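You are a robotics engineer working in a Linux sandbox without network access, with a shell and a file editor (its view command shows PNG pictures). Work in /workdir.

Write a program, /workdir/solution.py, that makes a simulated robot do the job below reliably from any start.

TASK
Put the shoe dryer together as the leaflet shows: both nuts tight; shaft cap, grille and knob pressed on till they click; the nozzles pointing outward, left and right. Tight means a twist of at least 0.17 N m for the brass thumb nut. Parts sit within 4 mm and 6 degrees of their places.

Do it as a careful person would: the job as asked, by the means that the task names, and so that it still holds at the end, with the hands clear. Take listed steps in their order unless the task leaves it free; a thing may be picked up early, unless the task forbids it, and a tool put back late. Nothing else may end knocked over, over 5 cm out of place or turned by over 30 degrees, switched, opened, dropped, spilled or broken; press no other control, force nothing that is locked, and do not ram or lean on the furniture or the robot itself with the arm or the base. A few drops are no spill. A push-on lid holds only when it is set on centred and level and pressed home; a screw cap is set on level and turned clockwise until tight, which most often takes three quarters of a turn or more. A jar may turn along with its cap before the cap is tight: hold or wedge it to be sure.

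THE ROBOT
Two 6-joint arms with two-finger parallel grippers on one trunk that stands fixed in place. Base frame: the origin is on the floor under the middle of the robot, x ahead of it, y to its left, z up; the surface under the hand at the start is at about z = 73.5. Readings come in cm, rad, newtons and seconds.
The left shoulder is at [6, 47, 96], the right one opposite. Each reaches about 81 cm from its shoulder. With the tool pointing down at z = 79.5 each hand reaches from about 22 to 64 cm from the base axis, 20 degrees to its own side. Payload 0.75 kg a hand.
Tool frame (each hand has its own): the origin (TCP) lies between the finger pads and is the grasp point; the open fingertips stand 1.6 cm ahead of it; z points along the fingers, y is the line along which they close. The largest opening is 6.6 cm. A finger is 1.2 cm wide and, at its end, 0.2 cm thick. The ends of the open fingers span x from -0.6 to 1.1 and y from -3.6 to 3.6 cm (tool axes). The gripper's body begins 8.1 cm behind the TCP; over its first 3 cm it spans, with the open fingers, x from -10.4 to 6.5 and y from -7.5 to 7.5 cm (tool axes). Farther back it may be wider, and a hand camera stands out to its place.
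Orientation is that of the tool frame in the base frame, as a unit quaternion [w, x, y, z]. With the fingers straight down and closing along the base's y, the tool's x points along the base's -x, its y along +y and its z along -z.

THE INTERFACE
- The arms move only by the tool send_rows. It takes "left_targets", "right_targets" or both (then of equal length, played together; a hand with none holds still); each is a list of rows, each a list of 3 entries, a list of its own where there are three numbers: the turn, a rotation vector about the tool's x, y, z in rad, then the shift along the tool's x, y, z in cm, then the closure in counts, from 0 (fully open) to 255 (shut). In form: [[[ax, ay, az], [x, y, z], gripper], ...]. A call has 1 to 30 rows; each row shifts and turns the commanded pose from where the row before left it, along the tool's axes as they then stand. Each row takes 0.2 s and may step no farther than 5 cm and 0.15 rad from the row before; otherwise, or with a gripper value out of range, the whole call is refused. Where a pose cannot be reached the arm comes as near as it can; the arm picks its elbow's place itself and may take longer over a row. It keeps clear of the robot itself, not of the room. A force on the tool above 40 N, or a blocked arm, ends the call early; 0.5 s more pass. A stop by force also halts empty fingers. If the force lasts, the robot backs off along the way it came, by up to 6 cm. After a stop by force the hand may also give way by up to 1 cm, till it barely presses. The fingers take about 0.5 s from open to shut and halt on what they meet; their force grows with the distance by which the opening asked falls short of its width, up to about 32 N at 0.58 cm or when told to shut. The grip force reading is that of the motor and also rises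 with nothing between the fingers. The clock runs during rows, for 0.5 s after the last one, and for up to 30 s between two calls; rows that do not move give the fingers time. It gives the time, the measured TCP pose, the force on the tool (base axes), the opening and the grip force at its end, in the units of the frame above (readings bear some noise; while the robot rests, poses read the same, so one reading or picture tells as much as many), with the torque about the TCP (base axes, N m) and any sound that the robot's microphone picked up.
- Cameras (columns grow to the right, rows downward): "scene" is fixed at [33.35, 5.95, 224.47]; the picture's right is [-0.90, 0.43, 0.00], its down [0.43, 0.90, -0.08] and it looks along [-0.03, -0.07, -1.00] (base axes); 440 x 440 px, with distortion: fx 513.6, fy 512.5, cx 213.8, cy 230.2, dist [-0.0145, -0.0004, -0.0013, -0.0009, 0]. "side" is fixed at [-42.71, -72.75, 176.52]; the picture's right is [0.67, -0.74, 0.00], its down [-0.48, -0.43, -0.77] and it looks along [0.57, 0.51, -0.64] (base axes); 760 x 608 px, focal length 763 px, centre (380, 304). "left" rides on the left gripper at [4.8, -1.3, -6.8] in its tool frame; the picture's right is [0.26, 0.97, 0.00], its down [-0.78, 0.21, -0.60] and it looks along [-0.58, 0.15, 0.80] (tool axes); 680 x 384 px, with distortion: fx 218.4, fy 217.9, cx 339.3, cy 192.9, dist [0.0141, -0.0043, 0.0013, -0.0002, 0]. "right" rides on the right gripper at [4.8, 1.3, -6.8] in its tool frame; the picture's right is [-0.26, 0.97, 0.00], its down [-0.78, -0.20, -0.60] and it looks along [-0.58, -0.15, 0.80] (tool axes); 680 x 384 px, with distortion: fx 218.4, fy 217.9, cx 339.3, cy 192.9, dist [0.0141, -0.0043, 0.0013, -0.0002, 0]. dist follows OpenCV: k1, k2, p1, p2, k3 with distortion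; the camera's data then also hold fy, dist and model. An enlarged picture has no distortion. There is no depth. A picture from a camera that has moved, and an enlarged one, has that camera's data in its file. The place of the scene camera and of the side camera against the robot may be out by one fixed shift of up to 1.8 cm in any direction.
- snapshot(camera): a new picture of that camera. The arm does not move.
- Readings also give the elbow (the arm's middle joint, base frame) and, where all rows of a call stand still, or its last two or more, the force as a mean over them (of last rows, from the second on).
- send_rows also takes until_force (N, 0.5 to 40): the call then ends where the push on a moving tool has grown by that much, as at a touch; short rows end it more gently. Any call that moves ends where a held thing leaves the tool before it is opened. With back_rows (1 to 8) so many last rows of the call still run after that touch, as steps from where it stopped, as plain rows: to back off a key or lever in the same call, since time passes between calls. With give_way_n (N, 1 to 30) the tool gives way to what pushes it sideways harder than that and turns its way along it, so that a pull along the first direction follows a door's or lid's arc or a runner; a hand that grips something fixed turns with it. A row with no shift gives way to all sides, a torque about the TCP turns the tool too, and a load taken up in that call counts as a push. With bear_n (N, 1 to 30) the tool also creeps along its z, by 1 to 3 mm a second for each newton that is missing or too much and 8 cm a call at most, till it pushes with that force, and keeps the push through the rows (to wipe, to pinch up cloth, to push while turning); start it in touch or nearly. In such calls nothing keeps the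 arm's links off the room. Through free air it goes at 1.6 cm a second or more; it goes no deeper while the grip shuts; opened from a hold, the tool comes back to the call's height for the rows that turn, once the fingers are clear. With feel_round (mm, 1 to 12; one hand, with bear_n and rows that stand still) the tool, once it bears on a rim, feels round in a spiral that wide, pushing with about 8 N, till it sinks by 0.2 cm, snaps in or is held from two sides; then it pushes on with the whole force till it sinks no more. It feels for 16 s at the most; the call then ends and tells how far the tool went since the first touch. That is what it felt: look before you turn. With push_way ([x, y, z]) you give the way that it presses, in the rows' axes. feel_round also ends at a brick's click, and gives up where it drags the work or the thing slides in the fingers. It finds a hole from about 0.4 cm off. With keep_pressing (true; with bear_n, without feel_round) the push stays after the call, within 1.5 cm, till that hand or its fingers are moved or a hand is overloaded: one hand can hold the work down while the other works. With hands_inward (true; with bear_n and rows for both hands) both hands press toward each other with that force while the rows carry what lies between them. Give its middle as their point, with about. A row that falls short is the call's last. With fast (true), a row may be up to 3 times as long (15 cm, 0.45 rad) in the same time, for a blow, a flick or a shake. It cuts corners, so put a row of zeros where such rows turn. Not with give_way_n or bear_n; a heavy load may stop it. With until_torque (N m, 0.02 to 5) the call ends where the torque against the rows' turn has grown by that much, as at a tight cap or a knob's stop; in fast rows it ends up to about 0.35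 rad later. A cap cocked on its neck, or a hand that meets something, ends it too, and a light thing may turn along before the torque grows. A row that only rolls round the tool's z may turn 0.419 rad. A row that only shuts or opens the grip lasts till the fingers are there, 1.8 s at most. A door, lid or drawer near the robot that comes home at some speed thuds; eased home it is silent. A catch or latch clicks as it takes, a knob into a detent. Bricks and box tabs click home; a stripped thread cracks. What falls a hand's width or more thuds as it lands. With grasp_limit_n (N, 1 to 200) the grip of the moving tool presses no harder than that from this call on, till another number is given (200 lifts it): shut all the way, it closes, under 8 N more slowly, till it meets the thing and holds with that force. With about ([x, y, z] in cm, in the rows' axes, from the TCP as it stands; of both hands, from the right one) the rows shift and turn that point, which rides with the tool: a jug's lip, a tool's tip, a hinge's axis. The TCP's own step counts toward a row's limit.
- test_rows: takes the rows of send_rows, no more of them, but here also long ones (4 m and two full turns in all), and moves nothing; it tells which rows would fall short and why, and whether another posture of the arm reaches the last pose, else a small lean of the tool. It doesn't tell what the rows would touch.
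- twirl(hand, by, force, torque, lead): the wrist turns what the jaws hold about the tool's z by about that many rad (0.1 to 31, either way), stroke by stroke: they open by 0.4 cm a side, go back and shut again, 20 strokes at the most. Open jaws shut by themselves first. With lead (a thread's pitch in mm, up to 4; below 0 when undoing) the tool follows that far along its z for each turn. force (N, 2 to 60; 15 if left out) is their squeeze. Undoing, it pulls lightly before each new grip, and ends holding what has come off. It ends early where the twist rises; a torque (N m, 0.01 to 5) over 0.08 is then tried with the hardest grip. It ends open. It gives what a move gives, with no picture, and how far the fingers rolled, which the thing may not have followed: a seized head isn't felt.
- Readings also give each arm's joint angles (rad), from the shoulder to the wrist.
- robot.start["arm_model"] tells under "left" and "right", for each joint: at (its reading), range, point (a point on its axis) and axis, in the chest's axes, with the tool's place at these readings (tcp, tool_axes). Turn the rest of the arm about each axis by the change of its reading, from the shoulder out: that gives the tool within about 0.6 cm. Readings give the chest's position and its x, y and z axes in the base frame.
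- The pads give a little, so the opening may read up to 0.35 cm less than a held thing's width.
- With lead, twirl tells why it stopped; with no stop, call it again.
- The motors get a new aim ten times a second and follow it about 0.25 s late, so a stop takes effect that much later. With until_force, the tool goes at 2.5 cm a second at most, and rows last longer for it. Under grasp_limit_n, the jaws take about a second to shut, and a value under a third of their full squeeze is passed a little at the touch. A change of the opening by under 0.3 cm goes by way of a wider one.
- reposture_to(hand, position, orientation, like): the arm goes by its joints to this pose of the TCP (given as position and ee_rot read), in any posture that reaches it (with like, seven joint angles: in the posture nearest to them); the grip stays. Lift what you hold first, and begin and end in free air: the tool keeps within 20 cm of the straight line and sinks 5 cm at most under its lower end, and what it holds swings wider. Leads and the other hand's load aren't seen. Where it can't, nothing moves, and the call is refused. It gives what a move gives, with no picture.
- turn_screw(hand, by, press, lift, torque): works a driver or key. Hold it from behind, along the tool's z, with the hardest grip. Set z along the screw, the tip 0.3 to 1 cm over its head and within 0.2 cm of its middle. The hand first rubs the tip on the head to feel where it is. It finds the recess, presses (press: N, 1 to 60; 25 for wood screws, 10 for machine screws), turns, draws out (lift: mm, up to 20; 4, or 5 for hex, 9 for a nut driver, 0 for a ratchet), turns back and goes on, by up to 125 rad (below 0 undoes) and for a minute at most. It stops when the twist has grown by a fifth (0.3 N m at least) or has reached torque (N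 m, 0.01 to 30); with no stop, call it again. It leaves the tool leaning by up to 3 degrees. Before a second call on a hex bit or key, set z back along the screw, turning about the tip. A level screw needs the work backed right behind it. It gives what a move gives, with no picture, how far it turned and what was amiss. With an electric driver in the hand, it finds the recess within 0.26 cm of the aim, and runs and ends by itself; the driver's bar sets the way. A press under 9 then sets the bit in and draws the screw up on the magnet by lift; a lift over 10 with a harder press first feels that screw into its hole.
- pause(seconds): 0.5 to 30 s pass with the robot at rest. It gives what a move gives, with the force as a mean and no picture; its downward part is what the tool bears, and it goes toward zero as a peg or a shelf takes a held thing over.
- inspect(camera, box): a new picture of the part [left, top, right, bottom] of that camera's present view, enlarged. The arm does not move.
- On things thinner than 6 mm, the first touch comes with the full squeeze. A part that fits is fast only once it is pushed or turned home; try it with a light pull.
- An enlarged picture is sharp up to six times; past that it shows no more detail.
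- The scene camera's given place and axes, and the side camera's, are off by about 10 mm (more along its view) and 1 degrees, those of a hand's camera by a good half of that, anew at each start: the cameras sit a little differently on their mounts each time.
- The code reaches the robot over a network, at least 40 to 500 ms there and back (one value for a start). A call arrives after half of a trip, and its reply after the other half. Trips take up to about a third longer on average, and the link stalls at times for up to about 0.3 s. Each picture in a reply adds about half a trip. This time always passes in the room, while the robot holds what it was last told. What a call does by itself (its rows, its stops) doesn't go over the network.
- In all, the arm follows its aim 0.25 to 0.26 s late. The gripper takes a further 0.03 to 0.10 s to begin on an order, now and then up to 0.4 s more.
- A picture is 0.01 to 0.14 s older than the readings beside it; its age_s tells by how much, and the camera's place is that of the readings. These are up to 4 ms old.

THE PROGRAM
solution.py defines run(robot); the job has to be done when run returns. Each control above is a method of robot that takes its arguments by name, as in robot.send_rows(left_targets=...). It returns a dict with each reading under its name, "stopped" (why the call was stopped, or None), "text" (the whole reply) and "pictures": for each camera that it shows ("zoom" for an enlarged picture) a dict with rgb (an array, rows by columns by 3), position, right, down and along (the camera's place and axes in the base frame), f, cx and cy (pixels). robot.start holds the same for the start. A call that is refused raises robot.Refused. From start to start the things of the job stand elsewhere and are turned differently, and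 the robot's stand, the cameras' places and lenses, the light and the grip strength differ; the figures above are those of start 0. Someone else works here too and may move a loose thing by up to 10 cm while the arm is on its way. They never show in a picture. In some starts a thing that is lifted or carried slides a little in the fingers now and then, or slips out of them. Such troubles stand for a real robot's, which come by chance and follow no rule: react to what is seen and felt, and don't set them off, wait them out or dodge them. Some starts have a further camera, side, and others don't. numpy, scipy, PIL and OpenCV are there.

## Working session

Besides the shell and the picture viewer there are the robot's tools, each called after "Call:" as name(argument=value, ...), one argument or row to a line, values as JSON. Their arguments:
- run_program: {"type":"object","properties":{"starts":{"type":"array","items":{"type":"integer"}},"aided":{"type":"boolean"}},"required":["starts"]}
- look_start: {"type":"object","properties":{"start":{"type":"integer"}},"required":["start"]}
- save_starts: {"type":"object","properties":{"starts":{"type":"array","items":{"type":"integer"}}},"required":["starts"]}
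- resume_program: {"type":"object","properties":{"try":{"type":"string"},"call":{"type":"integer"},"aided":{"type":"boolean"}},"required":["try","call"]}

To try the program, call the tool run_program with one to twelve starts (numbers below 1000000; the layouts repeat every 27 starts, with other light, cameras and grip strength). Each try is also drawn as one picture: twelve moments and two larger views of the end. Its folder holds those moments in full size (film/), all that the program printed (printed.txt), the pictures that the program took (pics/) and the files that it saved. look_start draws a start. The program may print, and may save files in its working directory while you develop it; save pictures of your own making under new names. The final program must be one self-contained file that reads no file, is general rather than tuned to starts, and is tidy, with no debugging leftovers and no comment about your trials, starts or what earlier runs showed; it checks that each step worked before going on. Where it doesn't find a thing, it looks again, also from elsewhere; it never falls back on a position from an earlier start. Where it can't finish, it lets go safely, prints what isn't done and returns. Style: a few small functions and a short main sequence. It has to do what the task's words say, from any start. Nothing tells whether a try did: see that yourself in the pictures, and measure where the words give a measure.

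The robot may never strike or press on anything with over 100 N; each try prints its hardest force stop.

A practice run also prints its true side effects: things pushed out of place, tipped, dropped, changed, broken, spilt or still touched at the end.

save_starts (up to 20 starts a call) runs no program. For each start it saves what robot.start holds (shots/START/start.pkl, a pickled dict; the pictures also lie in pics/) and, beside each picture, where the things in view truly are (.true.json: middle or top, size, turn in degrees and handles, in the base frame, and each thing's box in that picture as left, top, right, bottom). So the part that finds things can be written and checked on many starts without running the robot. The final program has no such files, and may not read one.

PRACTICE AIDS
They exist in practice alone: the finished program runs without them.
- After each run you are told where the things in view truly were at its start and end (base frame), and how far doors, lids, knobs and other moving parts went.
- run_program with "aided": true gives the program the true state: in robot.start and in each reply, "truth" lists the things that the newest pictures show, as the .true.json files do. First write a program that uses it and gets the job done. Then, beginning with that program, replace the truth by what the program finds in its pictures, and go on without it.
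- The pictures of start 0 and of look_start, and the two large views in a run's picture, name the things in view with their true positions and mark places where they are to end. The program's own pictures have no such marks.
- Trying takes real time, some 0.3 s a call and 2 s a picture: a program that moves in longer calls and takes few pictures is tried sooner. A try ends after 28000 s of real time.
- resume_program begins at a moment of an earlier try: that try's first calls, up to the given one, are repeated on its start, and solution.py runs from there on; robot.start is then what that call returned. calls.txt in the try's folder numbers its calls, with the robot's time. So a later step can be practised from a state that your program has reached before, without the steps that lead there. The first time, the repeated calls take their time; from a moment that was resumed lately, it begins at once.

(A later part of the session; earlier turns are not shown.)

Call:
run_program(
  starts=[324,326,328,329,331,332,334,335,339,342,345,348],
  aided=true,
)

```text
start 324: the program ran to its end; ended at 2110 s after 1344 calls; force stops 0; side effects: none; picture: runs/039_start324/film.png
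truly, at the start (base frame, cm): dryer housing middle [41.8, -4.6, 77.5], turned -83.0 degrees; yellow fan wheel middle [27.2, -5.1, 74.6], turned -95.0 degrees; blue filter middle [26.5, 39.0, 76.5], turned -4.0 degrees; green charcoal pot middle [34.5, 23.5, 75.6], turned -85.0 degrees; blue filter middle [26.1, 34.6, 76.5], turned -4.0 degrees; green charcoal pot middle [26.1, 21.5, 75.6], turned 157.0 degrees; dryer lid middle [48.9, 26.8, 74.8], turned -86.0 degrees; long air tube middle [60.8, -31.9, 80.6], turned 93.0 degrees; orange nozzle middle [42.1, -23.0, 77.9], turned -180.0 degrees; long air tube middle [54.6, -23.8, 80.6], turned -57.0 degrees; orange nozzle middle [34.3, -24.9, 77.1], turned -85.0 degrees; short air tube middle [26.4, -28.9, 77.6], turned -129.0 degrees; orange nozzle middle [32.4, -44.1, 77.1], turned 130.0 degrees; short air tube middle [61.6, -14.4, 77.6], turned 8.0 degrees; orange nozzle middle [59.3, -48.8, 77.1], turned 171.0 degrees; red shaft cap middle [31.1, 18.8, 74.2], turned 100.0 degrees
truly, at the end (base frame, cm): dryer housing middle [34.3, -4.5, 77.5], turned -74.0 degrees; yellow fan wheel middle [34.3, -4.4, 76.6], turned -99.0 degrees; blue filter middle [33.2, -0.4, 76.7], turned 16.0 degrees; green charcoal pot middle [36.9, -13.4, 76.4], turned -155.0 degrees; blue filter middle [35.4, -8.5, 76.7], turned -164.0 degrees; green charcoal pot middle [31.6, 4.3, 76.4], turned -104.0 degrees; dryer lid middle [34.3, -4.4, 81.0], turned -75.0 degrees; long air tube middle [40.9, -13.2, 87.2], turned 17.0 degrees; orange nozzle middle [27.4, 5.8, 89.7], turned 105.0 degrees; long air tube middle [35.4, 6.5, 87.2], turned 19.0 degrees; orange nozzle middle [33.6, -16.7, 89.7], turned -74.0 degrees; short air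 tube middle [27.8, 4.4, 84.2], turned -134.0 degrees; orange nozzle middle [35.1, 7.8, 95.7], turned 104.0 degrees; short air tube middle [33.2, -15.3, 84.2], turned -49.0 degrees; orange nozzle middle [41.2, -14.6, 95.7], turned -77.0 degrees; red shaft cap middle [34.3, -4.5, 78.5], turned -94.0 degrees

start 326: the program ran to its end; ended at 1739 s after 1288 calls; force stops 0; side effects: none; picture: runs/039_start326/film.png
truly, at the start (base frame, cm): dryer housing middle [44.0, 6.5, 77.5], turned -90.0 degrees; yellow fan wheel middle [58.0, 1.8, 74.6], turned -73.0 degrees; blue filter middle [34.5, 37.1, 76.5], turned -31.0 degrees; green charcoal pot middle [29.4, -0.1, 75.6], turned -158.0 degrees; blue filter middle [32.2, 33.3, 76.5], turned -31.0 degrees; green charcoal pot middle [23.1, 18.3, 75.6], turned 163.0 degrees; dryer lid middle [55.6, 38.6, 74.8], turned -89.0 degrees; long air tube middle [30.3, -24.8, 80.6], turned 1.0 degrees; orange nozzle middle [46.5, -11.9, 77.9], turned -145.0 degrees; long air tube middle [66.8, -11.3, 80.6], turned 71.0 degrees; orange nozzle middle [53.2, -16.5, 77.1], turned -80.0 degrees; short air tube middle [60.6, -19.4, 77.6], turned -16.0 degrees; orange nozzle middle [53.5, -25.7, 77.1], turned -64.0 degrees; short air tube middle [35.9, -16.1, 77.6], turned 123.0 degrees; orange nozzle middle [49.9, -42.3, 77.1], turned -108.0 degrees; red shaft cap middle [32.9, 24.0, 74.2], turned -63.0 degrees
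truly, at the end (base frame, cm): dryer housing middle [37.9, 6.8, 77.5], turned -90.0 degrees; yellow fan wheel middle [37.9, 6.7, 76.6], turned -41.0 degrees; blue filter middle [37.9, 2.7, 76.7], turned -180.0 degrees; green charcoal pot middle [37.9, -2.3, 76.4], turned 117.0 degrees; blue filter middle [37.9, 10.9, 76.7], turned -180.0 degrees; green charcoal pot middle [37.8, 16.0, 76.4], turned 74.0 degrees; dryer lid middle [38.0, 6.7, 81.0], turned -90.0 degrees; long air tube middle [42.0, 17.0, 87.2], turned -27.0 degrees; orange nozzle middle [34.0, -4.8, 89.7], turned -91.0 degrees; long air tube middle [42.0, -3.5, 87.2], turned 0.0 degrees; orange nozzle middle [42.0, -4.8, 95.7], turned -91.0 degrees; short air tube middle [34.0, -3.4, 84.2], turned -45.0 degrees; orange nozzle middle [33.9, 18.3, 89.7], turned 90.0 degrees; short air tube middle [34.0, 16.9, 84.2], turned 87.0 degrees; orange nozzle middle [41.9, 18.4, 95.7], turned 91.0 degrees; red shaft cap middle [37.9, 6.8, 78.5], turned -77.0 degrees

start 328: the program ran to its end; ended at 2123 s after 1185 calls; force stops 0; side effects: none; picture: runs/039_start328/film.png
truly, at the start (base frame, cm): dryer housing middle [39.2, -9.2, 77.5], turned 177.0 degrees; yellow fan wheel middle [20.2, 11.9, 74.6], turned -35.0 degrees; blue filter middle [31.8, 35.6, 76.5], turned -11.0 degrees; green charcoal pot middle [29.5, 19.9, 75.6], turned 97.0 degrees; blue filter middle [31.0, 31.3, 76.5], turned -11.0 degrees; green charcoal pot middle [25.8, 3.9, 75.6], turned -8.0 degrees; dryer lid middle [48.0, 17.5, 74.8], turned 82.0 degrees; long air tube middle [52.6, -31.3, 80.6], turned 72.0 degrees; orange nozzle middle [36.6, -22.4, 77.1], turned -26.0 degrees; long air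 tube middle [58.7, -25.6, 80.6], turned 166.0 degrees; orange nozzle middle [36.4, -31.1, 77.1], turned 34.0 degrees; short air tube middle [68.0, -45.9, 77.6], turned 96.0 degrees; orange nozzle middle [55.3, -40.7, 77.1], turned 159.0 degrees; short air tube middle [27.8, -32.6, 77.6], turned -144.0 degrees; orange nozzle middle [37.4, -42.7, 77.1], turned 124.0 degrees; red shaft cap middle [34.8, 11.6, 74.2], turned -166.0 degrees
truly, at the end (base frame, cm): dryer housing middle [39.4, -9.4, 77.5], turned 176.0 degrees; yellow fan wheel middle [39.4, -9.4, 76.6], turned 47.0 degrees; blue filter middle [43.6, -9.7, 76.7], turned 86.0 degrees; green charcoal pot middle [30.2, -8.7, 76.4], turned -120.0 degrees; blue filter middle [35.2, -9.0, 76.7], turned -94.0 degrees; green charcoal pot middle [48.6, -10.1, 76.4], turned -116.0 degrees; dryer lid middle [39.5, -9.5, 81.0], turned 175.0 degrees; long air tube middle [49.4, -14.3, 87.2], turned -47.0 degrees; orange nozzle middle [27.6, -12.7, 95.7], turned 176.0 degrees; long air tube middle [29.0, -12.7, 87.2], turned -19.0 degrees; orange nozzle middle [28.3, -4.5, 89.7], turned 174.0 degrees; short air tube middle [29.7, -4.6, 84.2], turned -89.0 degrees; orange nozzle middle [50.8, -14.3, 95.7], turned -3.0 degrees; short air tube middle [49.9, -6.3, 84.2], turned 82.0 degrees; orange nozzle middle [51.3, -6.4, 89.7], turned -4.0 degrees; red shaft cap middle [39.4, -9.4, 78.5], turned -58.0 degrees

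start 329: the program ran to its end; ended at 2008 s after 1429 calls; force stops 0; side effects: none; picture: runs/039_start329/film.png
truly, at the start (base frame, cm): dryer housing middle [46.2, -1.8, 77.5], turned -86.0 degrees; yellow fan wheel middle [30.8, 4.6, 74.6], turned 13.0 degrees; blue filter middle [30.6, 28.6, 76.5], turned 1.0 degrees; green charcoal pot middle [34.7, 42.9, 75.6], turned 114.0 degrees; blue filter middle [30.7, 24.2, 76.5], turned 1.0 degrees; green charcoal pot middle [38.6, 17.0, 75.6], turned -168.0 degrees; dryer lid middle [50.5, 30.4, 74.8], turned 91.0 degrees; long air tube middle [31.1, -37.7, 80.6], turned 84.0 degrees; orange nozzle middle [57.7, -19.7, 77.9], turned 171.0 degrees; long air tube middle [43.3, -51.0, 80.6], turned -164.0 degrees; orange nozzle middle [42.2, -34.4, 77.1], turned -102.0 degrees; short air tube middle [30.9, -16.1, 77.6], turned 161.0 degrees; orange nozzle middle [43.7, -42.7, 77.1], turned 31.0 degrees; short air tube middle [31.9, -27.0, 77.6], turned 26.0 degrees; orange nozzle middle [54.4, -40.4, 77.9], turned 171.0 degrees; red shaft cap middle [58.7, 5.2, 74.2], turned 151.0 degrees
truly, at the end (base frame, cm): dryer housing middle [37.4, -3.7, 77.5], turned -89.0 degrees; yellow fan wheel middle [37.4, -3.8, 76.6], turned -167.0 degrees; blue filter middle [37.4, 0.4, 76.7], turned 1.0 degrees; green charcoal pot middle [37.3, 5.4, 76.4], turned 19.0 degrees; blue filter middle [37.5, -7.9, 76.7], turned 1.0 degrees; green charcoal pot middle [37.5, -13.0, 76.4], turned -137.0 degrees; dryer lid middle [37.5, -3.8, 81.0], turned -89.0 degrees; long air tube middle [41.7, -13.9, 87.2], turned -5.0 degrees; orange nozzle middle [33.7, -15.4, 89.7], turned -89.0 degrees;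 long air tube middle [41.4, 6.5, 87.2], turned 148.0 degrees; orange nozzle middle [41.3, 7.9, 95.7], turned 91.0 degrees; short air tube middle [33.4, 6.4, 84.2], turned -42.0 degrees; orange nozzle middle [41.7, -15.2, 95.7], turned -90.0 degrees; short air tube middle [33.7, -14.0, 84.2], turned 20.0 degrees; orange nozzle middle [33.4, 7.8, 89.7], turned 90.0 degrees; red shaft cap middle [37.4, -3.7, 78.5], turned 91.0 degrees

start 331: the program ran to its end; ended at 1510 s after 1162 calls; force stops 0; side effects: none; picture: runs/039_start331/film.png
truly, at the start (base frame, cm): dryer housing middle [42.5, 1.0, 77.5], turned -79.0 degrees; yellow fan wheel middle [35.4, 23.2, 74.6], turned 174.0 degrees; blue filter middle [33.7, 43.5, 76.5], turned 11.0 degrees; green charcoal pot middle [34.0, 31.6, 75.6], turned -108.0 degrees; blue filter middle [34.6, 39.2, 76.5], turned 11.0 degrees; green charcoal pot middle [27.4, 26.6, 75.6], turned -81.0 degrees; dryer lid middle [49.8, 36.3, 74.8], turned 93.0 degrees; long air tube middle [36.4, -23.9, 80.6], turned -15.0 degrees; orange nozzle middle [59.2, -16.3, 77.1], turned 59.0 degrees; long air tube middle [27.4, -26.9, 80.6], turned -169.0 degrees; orange nozzle middle [69.9, -16.5, 77.1], turned 154.0 degrees; short air tube middle [68.6, -24.7, 77.6], turned -23.0 degrees; orange nozzle middle [44.5, -35.1, 77.9], turned -13.0 degrees; short air tube middle [58.5, 0.4, 77.6], turned 128.0 degrees; orange nozzle middle [63.6, -37.2, 77.1], turned 146.0 degrees; red shaft cap middle [49.0, -21.2, 74.2], turned 5.0 degrees
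truly, at the end (base frame, cm): dryer housing middle [37.5, 0.0, 77.5], turned -81.0 degrees; yellow fan wheel middle [37.5, -0.1, 76.6], turned -97.0 degrees; blue filter middle [36.8, 4.2, 76.7], turned -171.0 degrees; green charcoal pot middle [36.0, 9.1, 76.4], turned 108.0 degrees; blue filter middle [38.1, -4.2, 76.7], turned 9.0 degrees; green charcoal pot middle [38.9, -9.2, 76.4], turned -19.0 degrees; dryer lid middle [37.5, 0.0, 81.0], turned -81.0 degrees; long air tube middle [43.1, -9.4, 87.2], turned -113.0 degrees; orange nozzle middle [31.7, 10.9, 89.7], turned 99.0 degrees; long air tube middle [39.8, 10.7, 87.2], turned -76.0 degrees; orange nozzle middle [35.4, -12.0, 89.7], turned -80.0 degrees; short air tube middle [31.9, 9.5, 84.2], turned -19.0 degrees; orange nozzle middle [39.7, 12.1, 95.7], turned 98.0 degrees; short air tube middle [35.1, -10.6, 84.2], turned 137.0 degrees; orange nozzle middle [43.3, -10.8, 95.7], turned -79.0 degrees; red shaft cap middle [37.5, 0.0, 78.5], turned -76.0 degrees

start 332: the program ran to its end; ended at 1666 s after 1153 calls; force stops 0; side effects: none; picture: runs/039_start332/film.png
truly, at the start (base frame, cm): dryer housing middle [44.5, -3.0, 77.5], turned -87.0 degrees; yellow fan wheel middle [29.4, -10.4, 74.6], turned 28.0 degrees; blue filter middle [33.4, 40.1, 76.5], turned 7.0 degrees; green charcoal pot middle [57.3, 6.8, 75.6], turned 60.0 degrees; blue filter middle [33.9, 35.7, 76.5], turned 7.0 degrees; green charcoal pot middle [34.1, 16.9, 75.6], turned 41.0 degrees; dryer lid middle [56.6, 28.1, 74.8], turned 90.0 degrees; long air tube middle [63.1, -54.7, 80.6], turned 79.0 degrees; orange nozzle middle [51.0, -20.9, 77.9], turned 169.0 degrees; long air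 tube middle [34.8, -21.8, 80.6], turned -52.0 degrees; orange nozzle middle [49.6, -27.8, 77.9], turned 169.0 degrees; short air tube middle [60.4, -6.6, 77.6], turned -172.0 degrees; orange nozzle middle [50.6, -37.7, 77.9], turned 4.0 degrees; short air tube middle [72.5, -23.1, 77.6], turned -174.0 degrees; orange nozzle middle [51.3, -49.0, 77.1], turned 38.0 degrees; red shaft cap middle [39.7, 13.8, 74.2], turned 87.0 degrees
truly, at the end (base frame, cm): dryer housing middle [38.7, -3.5, 77.5], turned -84.0 degrees; yellow fan wheel middle [38.7, -3.5, 76.6], turned -128.0 degrees; blue filter middle [38.3, 0.6, 76.7], turned 6.0 degrees; green charcoal pot middle [37.8, 5.7, 76.4], turned 18.0 degrees; blue filter middle [39.1, -7.7, 76.7], turned 6.0 degrees; green charcoal pot middle [39.7, -12.6, 76.4], turned 123.0 degrees; dryer lid middle [38.6, -3.4, 81.0], turned -83.0 degrees; long air tube middle [43.8, -13.2, 87.2], turned -6.0 degrees; orange nozzle middle [36.0, -15.4, 89.7], turned -84.0 degrees; long air tube middle [41.4, 7.2, 87.2], turned -137.0 degrees; orange nozzle middle [33.4, 7.6, 89.7], turned 96.0 degrees; short air tube middle [33.5, 6.2, 84.2], turned 152.0 degrees; orange nozzle middle [43.9, -14.5, 95.7], turned -84.0 degrees; short air tube middle [35.8, -14.0, 84.2], turned 107.0 degrees; orange nozzle middle [41.2, 8.6, 95.7], turned 96.0 degrees; red shaft cap middle [38.7, -3.5, 78.5], turned 144.0 degrees

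start 334: the program ran to its end; ended at 2396 s after 1407 calls; force stops 0; side effects: none; picture: runs/039_start334/film.png
truly, at the start (base frame, cm): dryer housing middle [48.9, 2.6, 77.5], turned -87.0 degrees; yellow fan wheel middle [30.4, 14.5, 74.6], turned -157.0 degrees; blue filter middle [33.3, 40.2, 76.5], turned -6.0 degrees; green charcoal pot middle [33.9, -6.8, 75.6], turned -158.0 degrees; blue filter middle [32.9, 35.8, 76.5], turned -6.0 degrees; green charcoal pot middle [29.2, 5.9, 75.6], turned 163.0 degrees; dryer lid middle [49.8, 36.5, 74.8], turned -86.0 degrees; long air tube middle [60.8, -19.3, 80.6], turned 125.0 degrees; orange nozzle middle [40.1, -19.2, 77.1], turned 95.0 degrees; long air tube middle [61.3, -0.1, 80.6], turned 122.0 degrees; orange nozzle middle [53.2, -21.6, 77.1], turned 105.0 degrees; short air tube middle [40.6, -42.7, 77.6], turned 3.0 degrees; orange nozzle middle [63.0, -29.3, 77.1], turned 110.0 degrees; short air tube middle [72.7, -16.0, 77.6], turned -167.0 degrees; orange nozzle middle [60.8, -38.3, 77.1], turned -92.0 degrees; red shaft cap middle [29.5, -14.1, 74.2], turned 6.0 degrees
truly, at the end (base frame, cm): dryer housing middle [34.1, 4.0, 77.5], turned -98.0 degrees; yellow fan wheel middle [34.1, 3.9, 76.6], turned -109.0 degrees; blue filter middle [33.6, -0.2, 76.7], turned -8.0 degrees; green charcoal pot middle [32.9, -5.1, 76.4], turned 105.0 degrees; blue filter middle [34.8, 8.1, 76.7], turned -7.0 degrees; green charcoal pot middle [35.4, 13.1, 76.4], turned -1.0 degrees; dryer lid middle [34.1, 4.0, 81.0], turned -98.0 degrees; long air tube middle [39.4, 13.6, 87.2], turned 166.0 degrees; orange nozzle middle [31.6, 16.0, 89.7], turned 83.0 degrees; long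 air tube middle [36.8, -6.7, 87.2], turned 157.0 degrees; orange nozzle middle [39.6, 15.0, 95.7], turned 84.0 degrees; short air tube middle [31.5, 14.7, 84.2], turned 3.0 degrees; orange nozzle middle [28.7, -6.9, 89.7], turned -96.0 degrees; short air tube middle [28.8, -5.6, 84.2], turned 137.0 degrees; orange nozzle middle [36.5, -8.0, 95.7], turned -98.0 degrees; brass thumb nut middle [39.6, 3.2, 80.8], turned 117.0 degrees

start 335: the program ran to its end; ended at 1975 s after 1333 calls; force stops 0; side effects: none; picture: runs/039_start335/film.png
truly, at the start (base frame, cm): dryer housing middle [49.0, -8.5, 77.5], turned -90.0 degrees; yellow fan wheel middle [35.9, -8.3, 74.6], turned 171.0 degrees; blue filter middle [34.7, 35.6, 76.5], turned 14.0 degrees; green charcoal pot middle [33.0, 24.0, 75.6], turned 72.0 degrees; blue filter middle [35.7, 31.3, 76.5], turned 14.0 degrees; green charcoal pot middle [32.5, 13.9, 75.6], turned 16.0 degrees; dryer lid middle [50.6, 20.9, 74.8], turned -86.0 degrees; long air tube middle [35.0, -41.1, 80.6], turned 126.0 degrees; orange nozzle middle [43.1, -26.8, 77.1], turned 2.0 degrees; long air tube middle [47.4, -59.0, 80.6], turned 177.0 degrees; orange nozzle middle [40.7, -32.8, 77.1], turned -179.0 degrees; short air tube middle [65.4, -14.7, 77.6], turned 124.0 degrees; orange nozzle middle [45.0, -44.8, 77.1], turned -21.0 degrees; short air tube middle [58.7, -26.5, 77.6], turned -24.0 degrees; orange nozzle middle [31.5, -50.6, 77.1], turned 128.0 degrees; red shaft cap middle [63.2, -4.7, 74.2], turned -126.0 degrees
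truly, at the end (base frame, cm): dryer housing middle [36.0, -9.3, 77.5], turned -90.0 degrees; yellow fan wheel middle [36.1, -9.3, 76.6], turned -168.0 degrees; blue filter middle [36.1, -5.1, 76.7], turned 0.0 degrees; green charcoal pot middle [36.1, 0.0, 76.4], turned -84.0 degrees; blue filter middle [36.1, -13.4, 76.7], turned 0.0 degrees; green charcoal pot middle [36.1, -18.5, 76.4], turned -108.0 degrees; dryer lid middle [36.0, -9.3, 81.0], turned -90.0 degrees; long air tube middle [40.1, -19.5, 87.2], turned 36.0 degrees; orange nozzle middle [32.2, -21.0, 89.7], turned -90.0 degrees; long air tube middle [40.0, 0.8, 87.2], turned 117.0 degrees; orange nozzle middle [40.1, -20.9, 95.7], turned -89.0 degrees; short air tube middle [32.1, -19.5, 84.2], turned 58.0 degrees; orange nozzle middle [32.0, 2.3, 89.7], turned 88.0 degrees; short air tube middle [32.0, 0.9, 84.2], turned -79.0 degrees; orange nozzle middle [40.0, 2.2, 95.7], turned 89.0 degrees; red shaft cap middle [36.0, -9.3, 78.5], turned -59.0 degrees

start 339: the program ran to its end; ended at 1517 s after 1190 calls; force stops 0; side effects: none; picture: runs/039_start339/film.png
truly, at the start (base frame, cm): dryer housing middle [50.1, -2.4, 77.5], turned 98.0 degrees; yellow fan wheel middle [34.8, 7.6, 74.6], turned 28.0 degrees; blue filter middle [27.4, 37.8, 76.5], turned 10.0 degrees; green charcoal pot middle [31.1, -6.2, 75.6], turned 133.0 degrees; blue filter middle [28.2, 33.4, 76.5], turned 10.0 degrees; green charcoal pot middle [26.2, 10.9, 75.6], turned -128.0 degrees; dryer lid middle [47.8, 28.0, 74.8], turned 95.0 degrees; long air tube middle [26.1, -43.3, 80.6], turned 133.0 degrees; orange nozzle middle [38.7, -24.0, 77.1], turned 1.0 degrees; long air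 tube middle [29.0, -15.1, 80.6], turned -36.0 degrees; orange nozzle middle [50.8, -32.3, 77.1], turned 152.0 degrees; short air tube middle [70.5, -21.2, 77.6], turned 66.0 degrees; orange nozzle middle [70.9, -30.0, 77.1], turned 6.0 degrees; short air tube middle [55.0, -23.8, 77.6], turned -100.0 degrees; orange nozzle middle [49.7, -45.9, 77.1], turned -93.0 degrees; red shaft cap middle [25.2, 0.0, 74.2], turned -103.0 degrees
truly, at the end (base frame, cm): dryer housing middle [42.4, -6.1, 77.5], turned 96.0 degrees; yellow fan wheel middle [42.4, -6.1, 76.6], turned -133.0 degrees; blue filter middle [42.0, -1.9, 76.7], turned -174.0 degrees; green charcoal pot middle [43.3, -15.2, 76.4], turned 24.0 degrees; blue filter middle [42.9, -10.2, 76.7], turned 6.0 degrees; green charcoal pot middle [41.5, 3.1, 76.4], turned -15.0 degrees; dryer lid middle [42.5, -6.1, 81.0], turned 95.0 degrees; long air tube middle [39.5, -16.6, 87.2], turned -132.0 degrees; orange nozzle middle [39.7, -18.1, 95.7], turned -85.0 degrees; long air tube middle [37.5, 3.7, 87.2], turned 5.0 degrees; orange nozzle middle [45.3, 5.7, 89.7], turned 95.0 degrees; short air tube middle [47.4, -15.9, 84.2], turned 162.0 degrees; orange nozzle middle [47.6, -17.3, 89.7], turned -84.0 degrees; short air tube middle [45.5, 4.4, 84.2], turned -158.0 degrees; orange nozzle middle [37.4, 5.0, 95.7], turned 95.0 degrees; red shaft cap middle [42.4, -6.1, 78.5], turned -15.0 degrees

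start 342: the program ran to its end; ended at 2162 s after 1295 calls; force stops 0; side effects: none; picture: runs/039_start342/film.png
truly, at the start (base frame, cm): dryer housing middle [53.8, 0.9, 77.5], turned 93.0 degrees; yellow fan wheel middle [29.6, 15.0, 74.6], turned 130.0 degrees; blue filter middle [36.4, 37.8, 76.5], turned -27.0 degrees; green charcoal pot middle [37.2, 3.8, 75.6], turned 16.0 degrees; blue filter middle [34.4, 33.8, 76.5], turned -27.0 degrees; green charcoal pot middle [35.9, -11.9, 75.6], turned 84.0 degrees; dryer lid middle [50.4, 31.9, 74.8], turned -82.0 degrees; long air tube middle [43.9, -45.0, 80.6], turned 70.0 degrees; orange nozzle middle [47.1, -18.0, 77.9], turned 180.0 degrees; long air tube middle [32.9, -22.6, 80.6], turned -110.0 degrees; orange nozzle middle [42.6, -25.8, 77.1], turned 59.0 degrees; short air tube middle [69.0, -34.7, 77.6], turned -78.0 degrees; orange nozzle middle [48.1, -33.9, 77.9], turned 20.0 degrees; short air tube middle [73.8, -21.8, 77.6], turned -120.0 degrees; orange nozzle middle [54.0, -47.5, 77.1], turned 156.0 degrees; red shaft cap middle [33.6, -2.1, 74.2], turned 144.0 degrees
truly, at the end (base frame, cm): dryer housing middle [38.7, -2.1, 77.5], turned 91.0 degrees; yellow fan wheel middle [38.7, -2.1, 76.6], turned 45.0 degrees; blue filter middle [38.7, -6.4, 76.7], turned -179.0 degrees; green charcoal pot middle [38.6, 7.0, 76.4], turned 101.0 degrees; blue filter middle [38.7, 2.1, 76.7], turned 1.0 degrees; green charcoal pot middle [38.8, -11.3, 76.4], turned 44.0 degrees; dryer lid middle [38.6, -2.2, 81.0], turned 91.0 degrees; long air tube middle [34.5, 7.9, 87.2], turned 155.0 degrees; orange nozzle middle [34.5, 9.4, 95.7], turned 90.0 degrees; long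 air tube middle [34.8, -12.5, 87.2], turned -19.0 degrees; orange nozzle middle [34.9, -13.9, 95.7], turned -89.0 degrees; short air tube middle [42.6, 8.1, 84.2], turned -44.0 degrees; orange nozzle middle [42.9, -13.7, 89.7], turned -89.0 degrees; short air tube middle [42.8, -12.3, 84.2], turned -29.0 degrees; orange nozzle middle [42.6, 9.6, 89.7], turned 90.0 degrees; red shaft cap middle [38.7, -2.1, 78.5], turned -125.0 degrees

start 345: the program ran to its end; ended at 1692 s after 1251 calls; force stops 0; side effects: none; picture: runs/039_start345/film.png
truly, at the start (base frame, cm): dryer housing middle [53.9, -2.5, 77.5], turned -89.0 degrees; yellow fan wheel middle [39.3, 9.8, 74.6], turned 88.0 degrees; blue filter middle [37.2, 39.4, 76.5], turned 3.0 degrees; green charcoal pot middle [38.2, 16.5, 75.6], turned 12.0 degrees; blue filter middle [37.4, 35.0, 76.5], turned 3.0 degrees; green charcoal pot middle [30.0, 27.6, 75.6], turned 106.0 degrees; dryer lid middle [51.3, 28.2, 74.8], turned -91.0 degrees; long air tube middle [31.9, -40.4, 80.6], turned 12.0 degrees; orange nozzle middle [55.7, -27.7, 77.1], turned 86.0 degrees; long air tube middle [51.6, -52.7, 80.6], turned 143.0 degrees; orange nozzle middle [46.6, -28.8, 77.9], turned 178.0 degrees; short air tube middle [70.5, -24.7, 77.6], turned 139.0 degrees; orange nozzle middle [56.3, -44.8, 77.1], turned -2.0 degrees; short air tube middle [70.8, -45.6, 77.6], turned -21.0 degrees; orange nozzle middle [34.4, -51.1, 77.1], turned -67.0 degrees; red shaft cap middle [33.9, -12.5, 74.2], turned -47.0 degrees
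truly, at the end (base frame, cm): dryer housing middle [34.9, -2.2, 77.5], turned -88.0 degrees; yellow fan wheel middle [34.9, -2.3, 76.6], turned -43.0 degrees; blue filter middle [34.8, 1.9, 76.7], turned 2.0 degrees; green charcoal pot middle [34.5, 6.9, 76.4], turned -166.0 degrees; blue filter middle [35.0, -6.4, 76.7], turned 2.0 degrees; green charcoal pot middle [35.4, -11.5, 76.4], turned -167.0 degrees; dryer lid middle [35.0, -2.3, 81.0], turned -88.0 degrees; long air tube middle [39.5, -12.3, 87.2], turned -75.0 degrees; orange nozzle middle [38.5, 9.5, 95.7], turned 94.0 degrees; long air tube middle [38.5, 8.1, 87.2], turned -46.0 degrees; orange nozzle middle [31.6, -14.1, 89.7], turned -87.0 degrees; short air tube middle [31.4, -12.7, 84.2], turned 75.0 degrees; orange nozzle middle [39.6, -13.8, 95.7], turned -89.0 degrees; short air tube middle [30.6, 7.8, 84.2], turned -13.0 degrees; orange nozzle middle [30.6, 9.2, 89.7], turned 92.0 degrees; red shaft cap middle [34.9, -2.2, 78.5], turned -133.0 degrees

start 348: the program ran to its end; ended at 1874 s after 1251 calls; force stops 0; side effects: none; picture: runs/039_start348/film.png
truly, at the start (base frame, cm): dryer housing middle [48.7, -7.0, 77.5], turned -90.0 degrees; yellow fan wheel middle [32.4, 3.8, 74.6], turned 105.0 degrees; blue filter middle [31.2, 28.6, 76.5], turned 30.0 degrees; green charcoal pot middle [34.9, -5.3, 75.6], turned -168.0 degrees; blue filter middle [33.4, 24.8, 76.5], turned 30.0 degrees; green charcoal pot middle [43.0, 36.1, 75.6], turned -49.0 degrees; dryer lid middle [57.3, 25.3, 74.8], turned -81.0 degrees; long air tube middle [38.0, -27.9, 80.6], turned -95.0 degrees; orange nozzle middle [63.4, -19.6, 77.1], turned 75.0 degrees; long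 air tube middle [32.6, -38.3, 80.6], turned -43.0 degrees; orange nozzle middle [47.5, -32.1, 77.9], turned 171.0 degrees; short air tube middle [35.6, -21.6, 77.6], turned -145.0 degrees; orange nozzle middle [46.4, -39.0, 77.9], turned 171.0 degrees; short air tube middle [76.9, -36.3, 77.6], turned 62.0 degrees; orange nozzle middle [53.9, -56.6, 77.1], turned 30.0 degrees; red shaft cap middle [43.1, 13.9, 74.2], turned -64.0 degrees
truly, at the end (base frame, cm): dryer housing middle [35.0, -3.8, 77.5], turned -91.0 degrees; yellow fan wheel middle [35.0, -3.8, 76.6], turned -55.0 degrees; blue filter middle [35.1, 0.4, 76.7], turned 179.0 degrees; green charcoal pot middle [34.9, -13.0, 76.4], turned 101.0 degrees; blue filter middle [35.0, -8.0, 76.7], turned 179.0 degrees; green charcoal pot middle [35.1, 5.4, 76.4], turned -139.0 degrees; dryer lid middle [35.1, -3.9, 81.0], turned -91.0 degrees; long air tube middle [39.0, -14.0, 87.2], turned 173.0 degrees; orange nozzle middle [39.3, 7.8, 95.7], turned 89.0 degrees; long air tube middle [39.2, 6.4, 87.2], turned -81.0 degrees; orange nozzle middle [31.0, -15.4, 89.7], turned -91.0 degrees; short air tube middle [31.2, 6.4, 84.2], turned 155.0 degrees; orange nozzle middle [39.0, -15.4, 95.7], turned -90.0 degrees; short air tube middle [31.1, -14.0, 84.2], turned 13.0 degrees; orange nozzle middle [31.3, 7.7, 89.7], turned 88.0 degrees; red shaft cap middle [35.0, -3.8, 78.5], turned -47.0 degrees
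```

```bash
cd /workdir; for d in runs/039_start*; do echo == $d; grep "^Trouble\|^Stopped\|Not done\|put together\|Error\|TIGHT \|AUDIT" $d/log.txt | cut -c1-150| uniq -c; grep "TEXT" $d/log.txt | sed 's/.*TEXT [0-9]* //' | cut -c1-40 | sort | uniq -c | grep heard; done
```

```text
== runs/039_start324
      1 Trouble: the fan is not where it was
      1   TIGHT 2 39.1 [ 0.01  0.06 -0.  ]
      1 Trouble: the nut is not to be seen in its place
      1   TIGHT 2 39.5 [ 0.05 -0.19  0.07]
      1 The shoe dryer is put together.
      3 heard: snap
== runs/039_start326
      1 Trouble: the filter does not sit right
      1   TIGHT 2 39.2 [-0.09 -0.04  0.15]
      1   TIGHT 2 38.9 [-0.08 -0.13  0.22]
      1 The shoe dryer is put together.
      3 heard: snap
== runs/039_start328
      1   TIGHT 2 38.6 [0.02 0.02 0.02]
      1   TIGHT 2 39.5 [ 0.01 -0.01  0.09]
      1 The shoe dryer is put together.
      3 heard: snap
== runs/039_start329
      1 Trouble: the pot is not where it was
      1   TIGHT 2 39.1 [-0.01  0.05  0.02]
      1 Trouble: the nut is not in the fingers
      1   TIGHT 2 38.6 [0.   0.09 0.07]
      1 Trouble: the nozzle does not sit right
      1 The shoe dryer is put together.
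      3 heard: snap
== runs/039_start331
      1 Trouble: the pot is not where it was
      1   TIGHT 2 39.7 [-0.02 -0.07 -0.1 ]
      1   TIGHT 2 38.5 [ 0.   -0.09  0.1 ]
      1 Trouble: the nozzle is not to be seen in its place
      1 The shoe dryer is put together.
      3 heard: snap
== runs/039_start332
      1 Trouble: the fan is not where it was
      1   TIGHT 2 38.8 [ 0.17 -0.11  0.02]
      1   TIGHT 2 38.8 [ 0.18 -0.01  0.13]
      1 The shoe dryer is put together.
      3 heard: snap
== runs/039_start334
      1   AUDIT filter [33.3 40.2 76.5] 0 99
      1   AUDIT filter [32.9 35.8 76.5] 0 99
      1 Trouble: there is no way to get at the part
      1   AUDIT filter [32.9 35.8 76.5] 0 36.9
      1 Trouble: there is no way to get at the part
      1   AUDIT filter [32.9 35.8 76.5] 0 36.9
      1 Trouble: there is no way to get at the part
      1   TIGHT 2 38.6 [-0.06 -0.19  0.03]
      1   TIGHT 2 38.7 [-0.18  0.13  0.07]
      1 Trouble: the nozzle is not where it was
      1 The shoe dryer is put together.
      3 heard: snap
== runs/039_start335
      1   AUDIT filter [34.7 35.6 76.5] 0 99
      1   AUDIT filter [35.7 31.3 76.5] 0 99
      1   TIGHT 2 38.7 [0.03 0.03 0.06]
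      1   TIGHT 2 38.4 [0.08 0.06 0.14]
      1 The shoe dryer is put together.
      1 heard: pop
      4 heard: snap
== runs/039_start339
      1   TIGHT 2 38.3 [-0.08  0.05  0.06]
      1   TIGHT 2 39.0 [-0.01 -0.03  0.09]
      1 The shoe dryer is put together.
      3 heard: snap
== runs/039_start342
      1   TIGHT 2 38.9 [0.18 0.06 0.14]
      1   TIGHT 2 44.2 [0.11 0.05 0.05]
      1 The shoe dryer is put together.
      3 heard: snap
== runs/039_start345
      1   TIGHT 2 39.1 [0.   0.04 0.11]
      1   TIGHT 2 38.7 [-0.09 -0.02  0.05]
      1 The shoe dryer is put together.
      3 heard: snap
== runs/039_start348
      1   TIGHT 2 38.7 [-0.02  0.02  0.04]
      1   TIGHT 2 38.7 [0.04 0.09 0.13]
      1 The shoe dryer is put together.
      3 heard: snap
```

View /workdir/runs/039_start334/film.png

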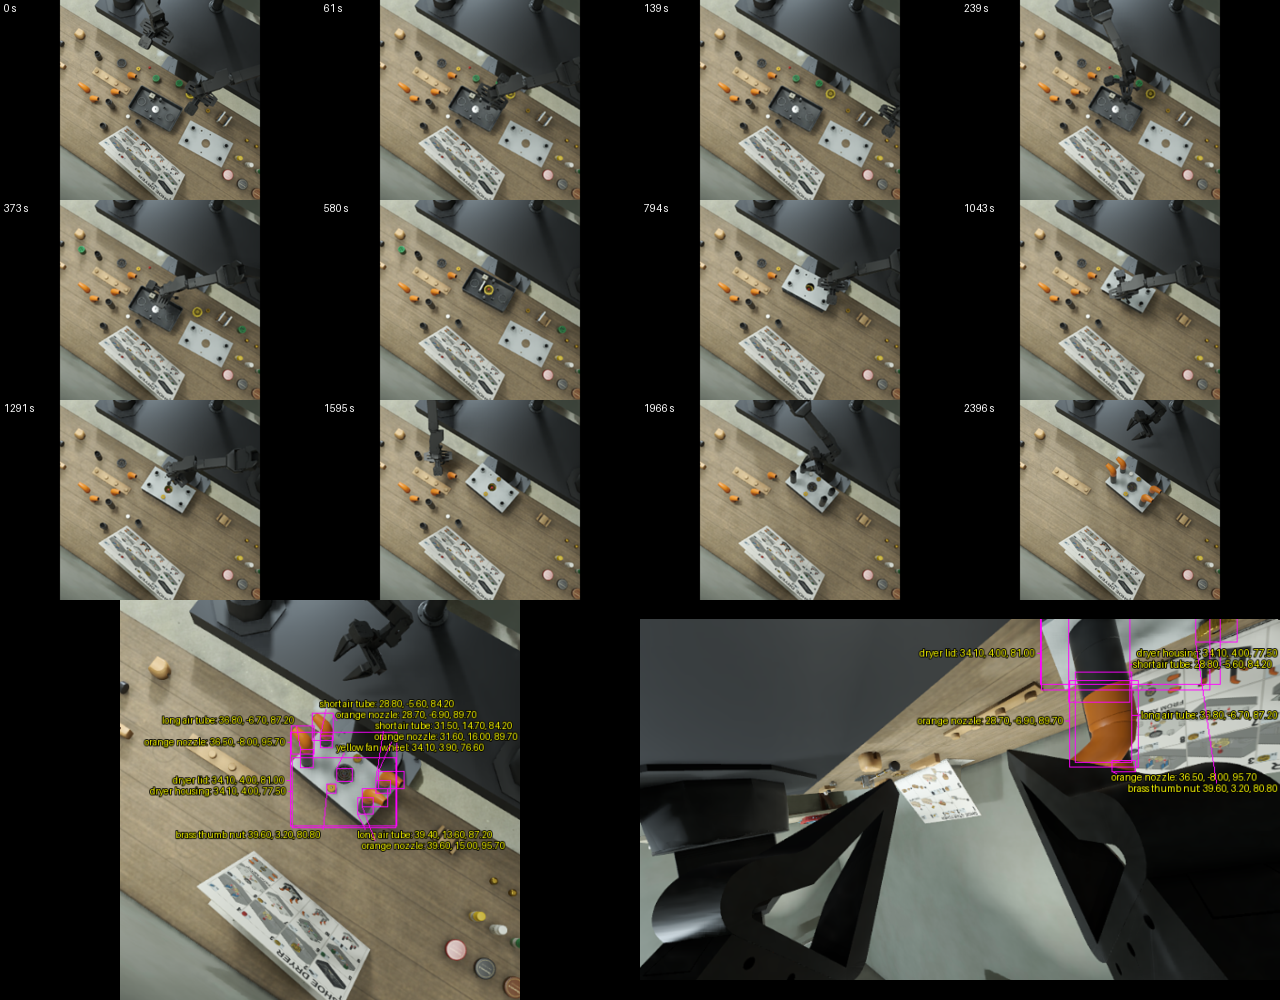

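```bash
cd /workdir && tail -n 30 runs/039_start334/log.txt | cut -c1-200; tail -n 5 runs/039_start334/calls.txt | cut -c1-300; grep -n "found\|AUDIT\|SITE" runs/039_start334/log.txt | head -50
```

```text
      3 [0.12 0.02] 0.44 [ 1.2 -0.9  0.7] [-0.45  0.66 -0.19] [0. 0.]
      4 [0.   0.09] 0.1 [ 1.2 -1.8  1. ] [-0.41  0.41 -0.22] [0. 0.]
      5 [0.02 0.07] 0.06 [1.1 0.8 0. ] [-0.48  0.5  -0.22] [0. 0.]
      6 [ 0.02 -0.05] -0.04 [ 0.8 -1.2  1.3] [-0.3   0.64 -0.23] [0. 0.]
      7 [ 0.   -0.07] -0.14 [ 0.8 -0.9  1.5] [-0.3   0.64 -0.23] [0. 0.]
      8 [-0.05  0.01] -0.44 [ 1.9 -2.2  1.2] [-0.39  0.57 -0.26] [0. 0.]
      9 [-0.04 -0.03] -0.46 [0.4 0.1 1.6] [-0.23  0.55 -0.27] [0. 0.]
      10 [-0.1   0.01] -0.67 [ 1.8 -1.2  1.2] [-0.33  0.48 -0.13] [0. 0.]
      11 [-0.08 -0.01] -0.71 [ 0.9 -1.   0.4] [-0.31  0.64 -0.13] [0. 0.]
   lower [-0.   -0.    1.49] [ 0.9 -1.   0.4]
   lower [ 0.07 -0.04  1.1 ] [ 1. -1.  2.]
   lower [ 0.07 -0.09  0.78] [ 1.7 -0.7  0.1]
   lower [ 0.11 -0.12  0.46] [ 0.  -0.1  1.3]
   lower [ 0.09 -0.1   0.28] [ 0.4 -0.2  1.2]
   lower [ 0.08 -0.1   0.1 ] [ 0.9 -0.5  1.5]
   lower [ 0.14 -0.14 -0.  ] [ 0.  -0.9  5.3]
   lower [ 0.16 -0.17 -0.01] [ 0.6 -1.1 11.8]
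  hold 0.74 95 3.19 [-0.    0.01  0.01 -0.1  -0.1  -0.08]
     [o321] c1400
   in -0.02 [-0.02 -0.01  1.  ]
  housing 0.91 52 [ 0.03  0.16 -0.07] [-0.01  0.01 -0.12]
     [o322] c1404
  track nozzle 0.66 99 0.66 [-0.09  0.25 -0.34] [-1.44  1.29  1.04]
     [o323] c1405
  FINAL nozzle False [-0.04  0.3  -0.46 -0.97  0.28  1.38]
== done nozzle call 1405 cpu 76 wall 1402
  REVIEW 0.7 [ 0.07  0.1  -0.04 -0.95  0.58  1.35]
  REVIEW 0.71 [-0.03  0.09 -0.03  0.92  0.39 -0.22]
  travel left [ 24.  66. 106.] risk 1.1 32
The shoe dryer is put together.
1403 2386.4 s send_rows
1404 2386.8 s inspect
1405 2387.3 s inspect
1406 2394.7 s send_rows
1407 2395.9 s send_rows
5:  found housing 0.62 [48.57  1.71 73.7 ] 1.0
22:  found lid 0.56 [50.58 36.28 73.49] 1.0
23:  found grille 0.65 [ 35.9  -29.48  73.5 ] 1.0
24:  found long tube 0.63 [ 60.63 -19.4   73.5 ] 1.0
25:  found long tube 0.53 [61.54 -0.26 73.5 ] 1.0
26:  found nozzle 0.72 [ 39.98 -20.51  73.49] 1.0
27:  found nozzle 0.71 [ 53.34 -23.08  73.49] 1.0
28:  found nozzle 0.64 [ 62.98 -30.68  73.48] 1.0
29:  found nozzle 0.55 [ 60.35 -37.13  73.42] 1.0
30:  found short tube 0.65 [ 40.09 -42.59  73.5 ] 1.0
31:  found short tube 0.59 [ 72.57 -16.33  73.5 ] 1.0
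32:  found pot 0.66 [33.87 -6.7  73.5 ] 1.0
33:  found pot 0.63 [29.42  6.09 73.5 ] 1.0
34:  found fan 0.83 [30.82 14.73 73.5 ] 1.0
35:  found nut 0.77 [34.05 28.08 73.5 ] 1.0
36:  found nut 0.74 [ 33.87 -18.97  73.5 ] 1.0
37:  found knob 0.6 [60.77 -8.54 73.5 ] 1.0
38:  found cap 0.71 [ 29.49 -13.88  73.5 ] 1.0
39:  found rack 0.45 [ 48.14 -28.4   73.5 ] 1.0
40:  AUDIT filter [33.3 40.2 76.5] 0 99
41:  AUDIT filter [32.9 35.8 76.5] 0 99
61:  found filter 0.53 [33.62 39.8  74.1 ] 1.0
95:  found filter 0.56 [73.89  8.01 74.1 ] 1.0
97:SITE [49.15  2.54 73.7 ] [35.15  2.54 73.7 ]
326:  found lid 0.59 [49.85 36.89 73.49] 1.0
327:  found nozzle 0.71 [ 54.16 -22.38  73.49] 1.0
328:  found nozzle 0.65 [ 63.98 -29.72  73.47] 1.0
329:  found nozzle 0.54 [ 61.52 -36.2   73.43] 1.0
330:  found nut 0.75 [ 34.59 -18.79  73.5 ] 1.0
331:  found knob 0.62 [61.22 -7.69 73.5 ] 1.0
332:  AUDIT filter [32.9 35.8 76.5] 0 36.9
337:  found lid 0.59 [49.85 36.89 73.49] 1.0
338:  AUDIT filter [32.9 35.8 76.5] 0 36.9
343:  found lid 0.59 [49.85 36.89 73.49] 1.0
344:  found grille 0.65 [ 36.91 -29.22  73.5 ] 1.0
345:  found long tube 0.64 [ 61.34 -18.57  73.5 ] 1.0
346:  found long tube 0.58 [61.76  0.56 73.5 ] 1.0
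347:  found nozzle 0.71 [ 40.74 -20.16  73.48] 1.0
348:  found nozzle 0.71 [ 54.15 -22.38  73.49] 1.0
349:  found nozzle 0.64 [ 63.99 -29.71  73.47] 1.0
350:  found nozzle 0.55 [ 61.52 -36.2   73.43] 1.0
351:  found short tube 0.65 [ 41.44 -42.19  73.5 ] 1.0
352:  found short tube 0.59 [ 73.2  -15.18  73.5 ] 1.0
353:  found filter 0.58 [32.98 36.03 74.1 ] 1.0
354:  found pot 0.62 [32.76 49.4  73.5 ] 1.0
355:  found pot 0.52 [ 43.58 -52.92  73.5 ] 1.0
356:  found nut 0.77 [33.51 28.25 73.5 ] 1.0
357:  found nut 0.75 [ 34.59 -18.79  73.5 ] 1.0
358:  found knob 0.62 [61.22 -7.69 73.5 ] 1.0
1122:  found nozzle 0.53 [ 40.66 -20.33  73.48] 1.0
```

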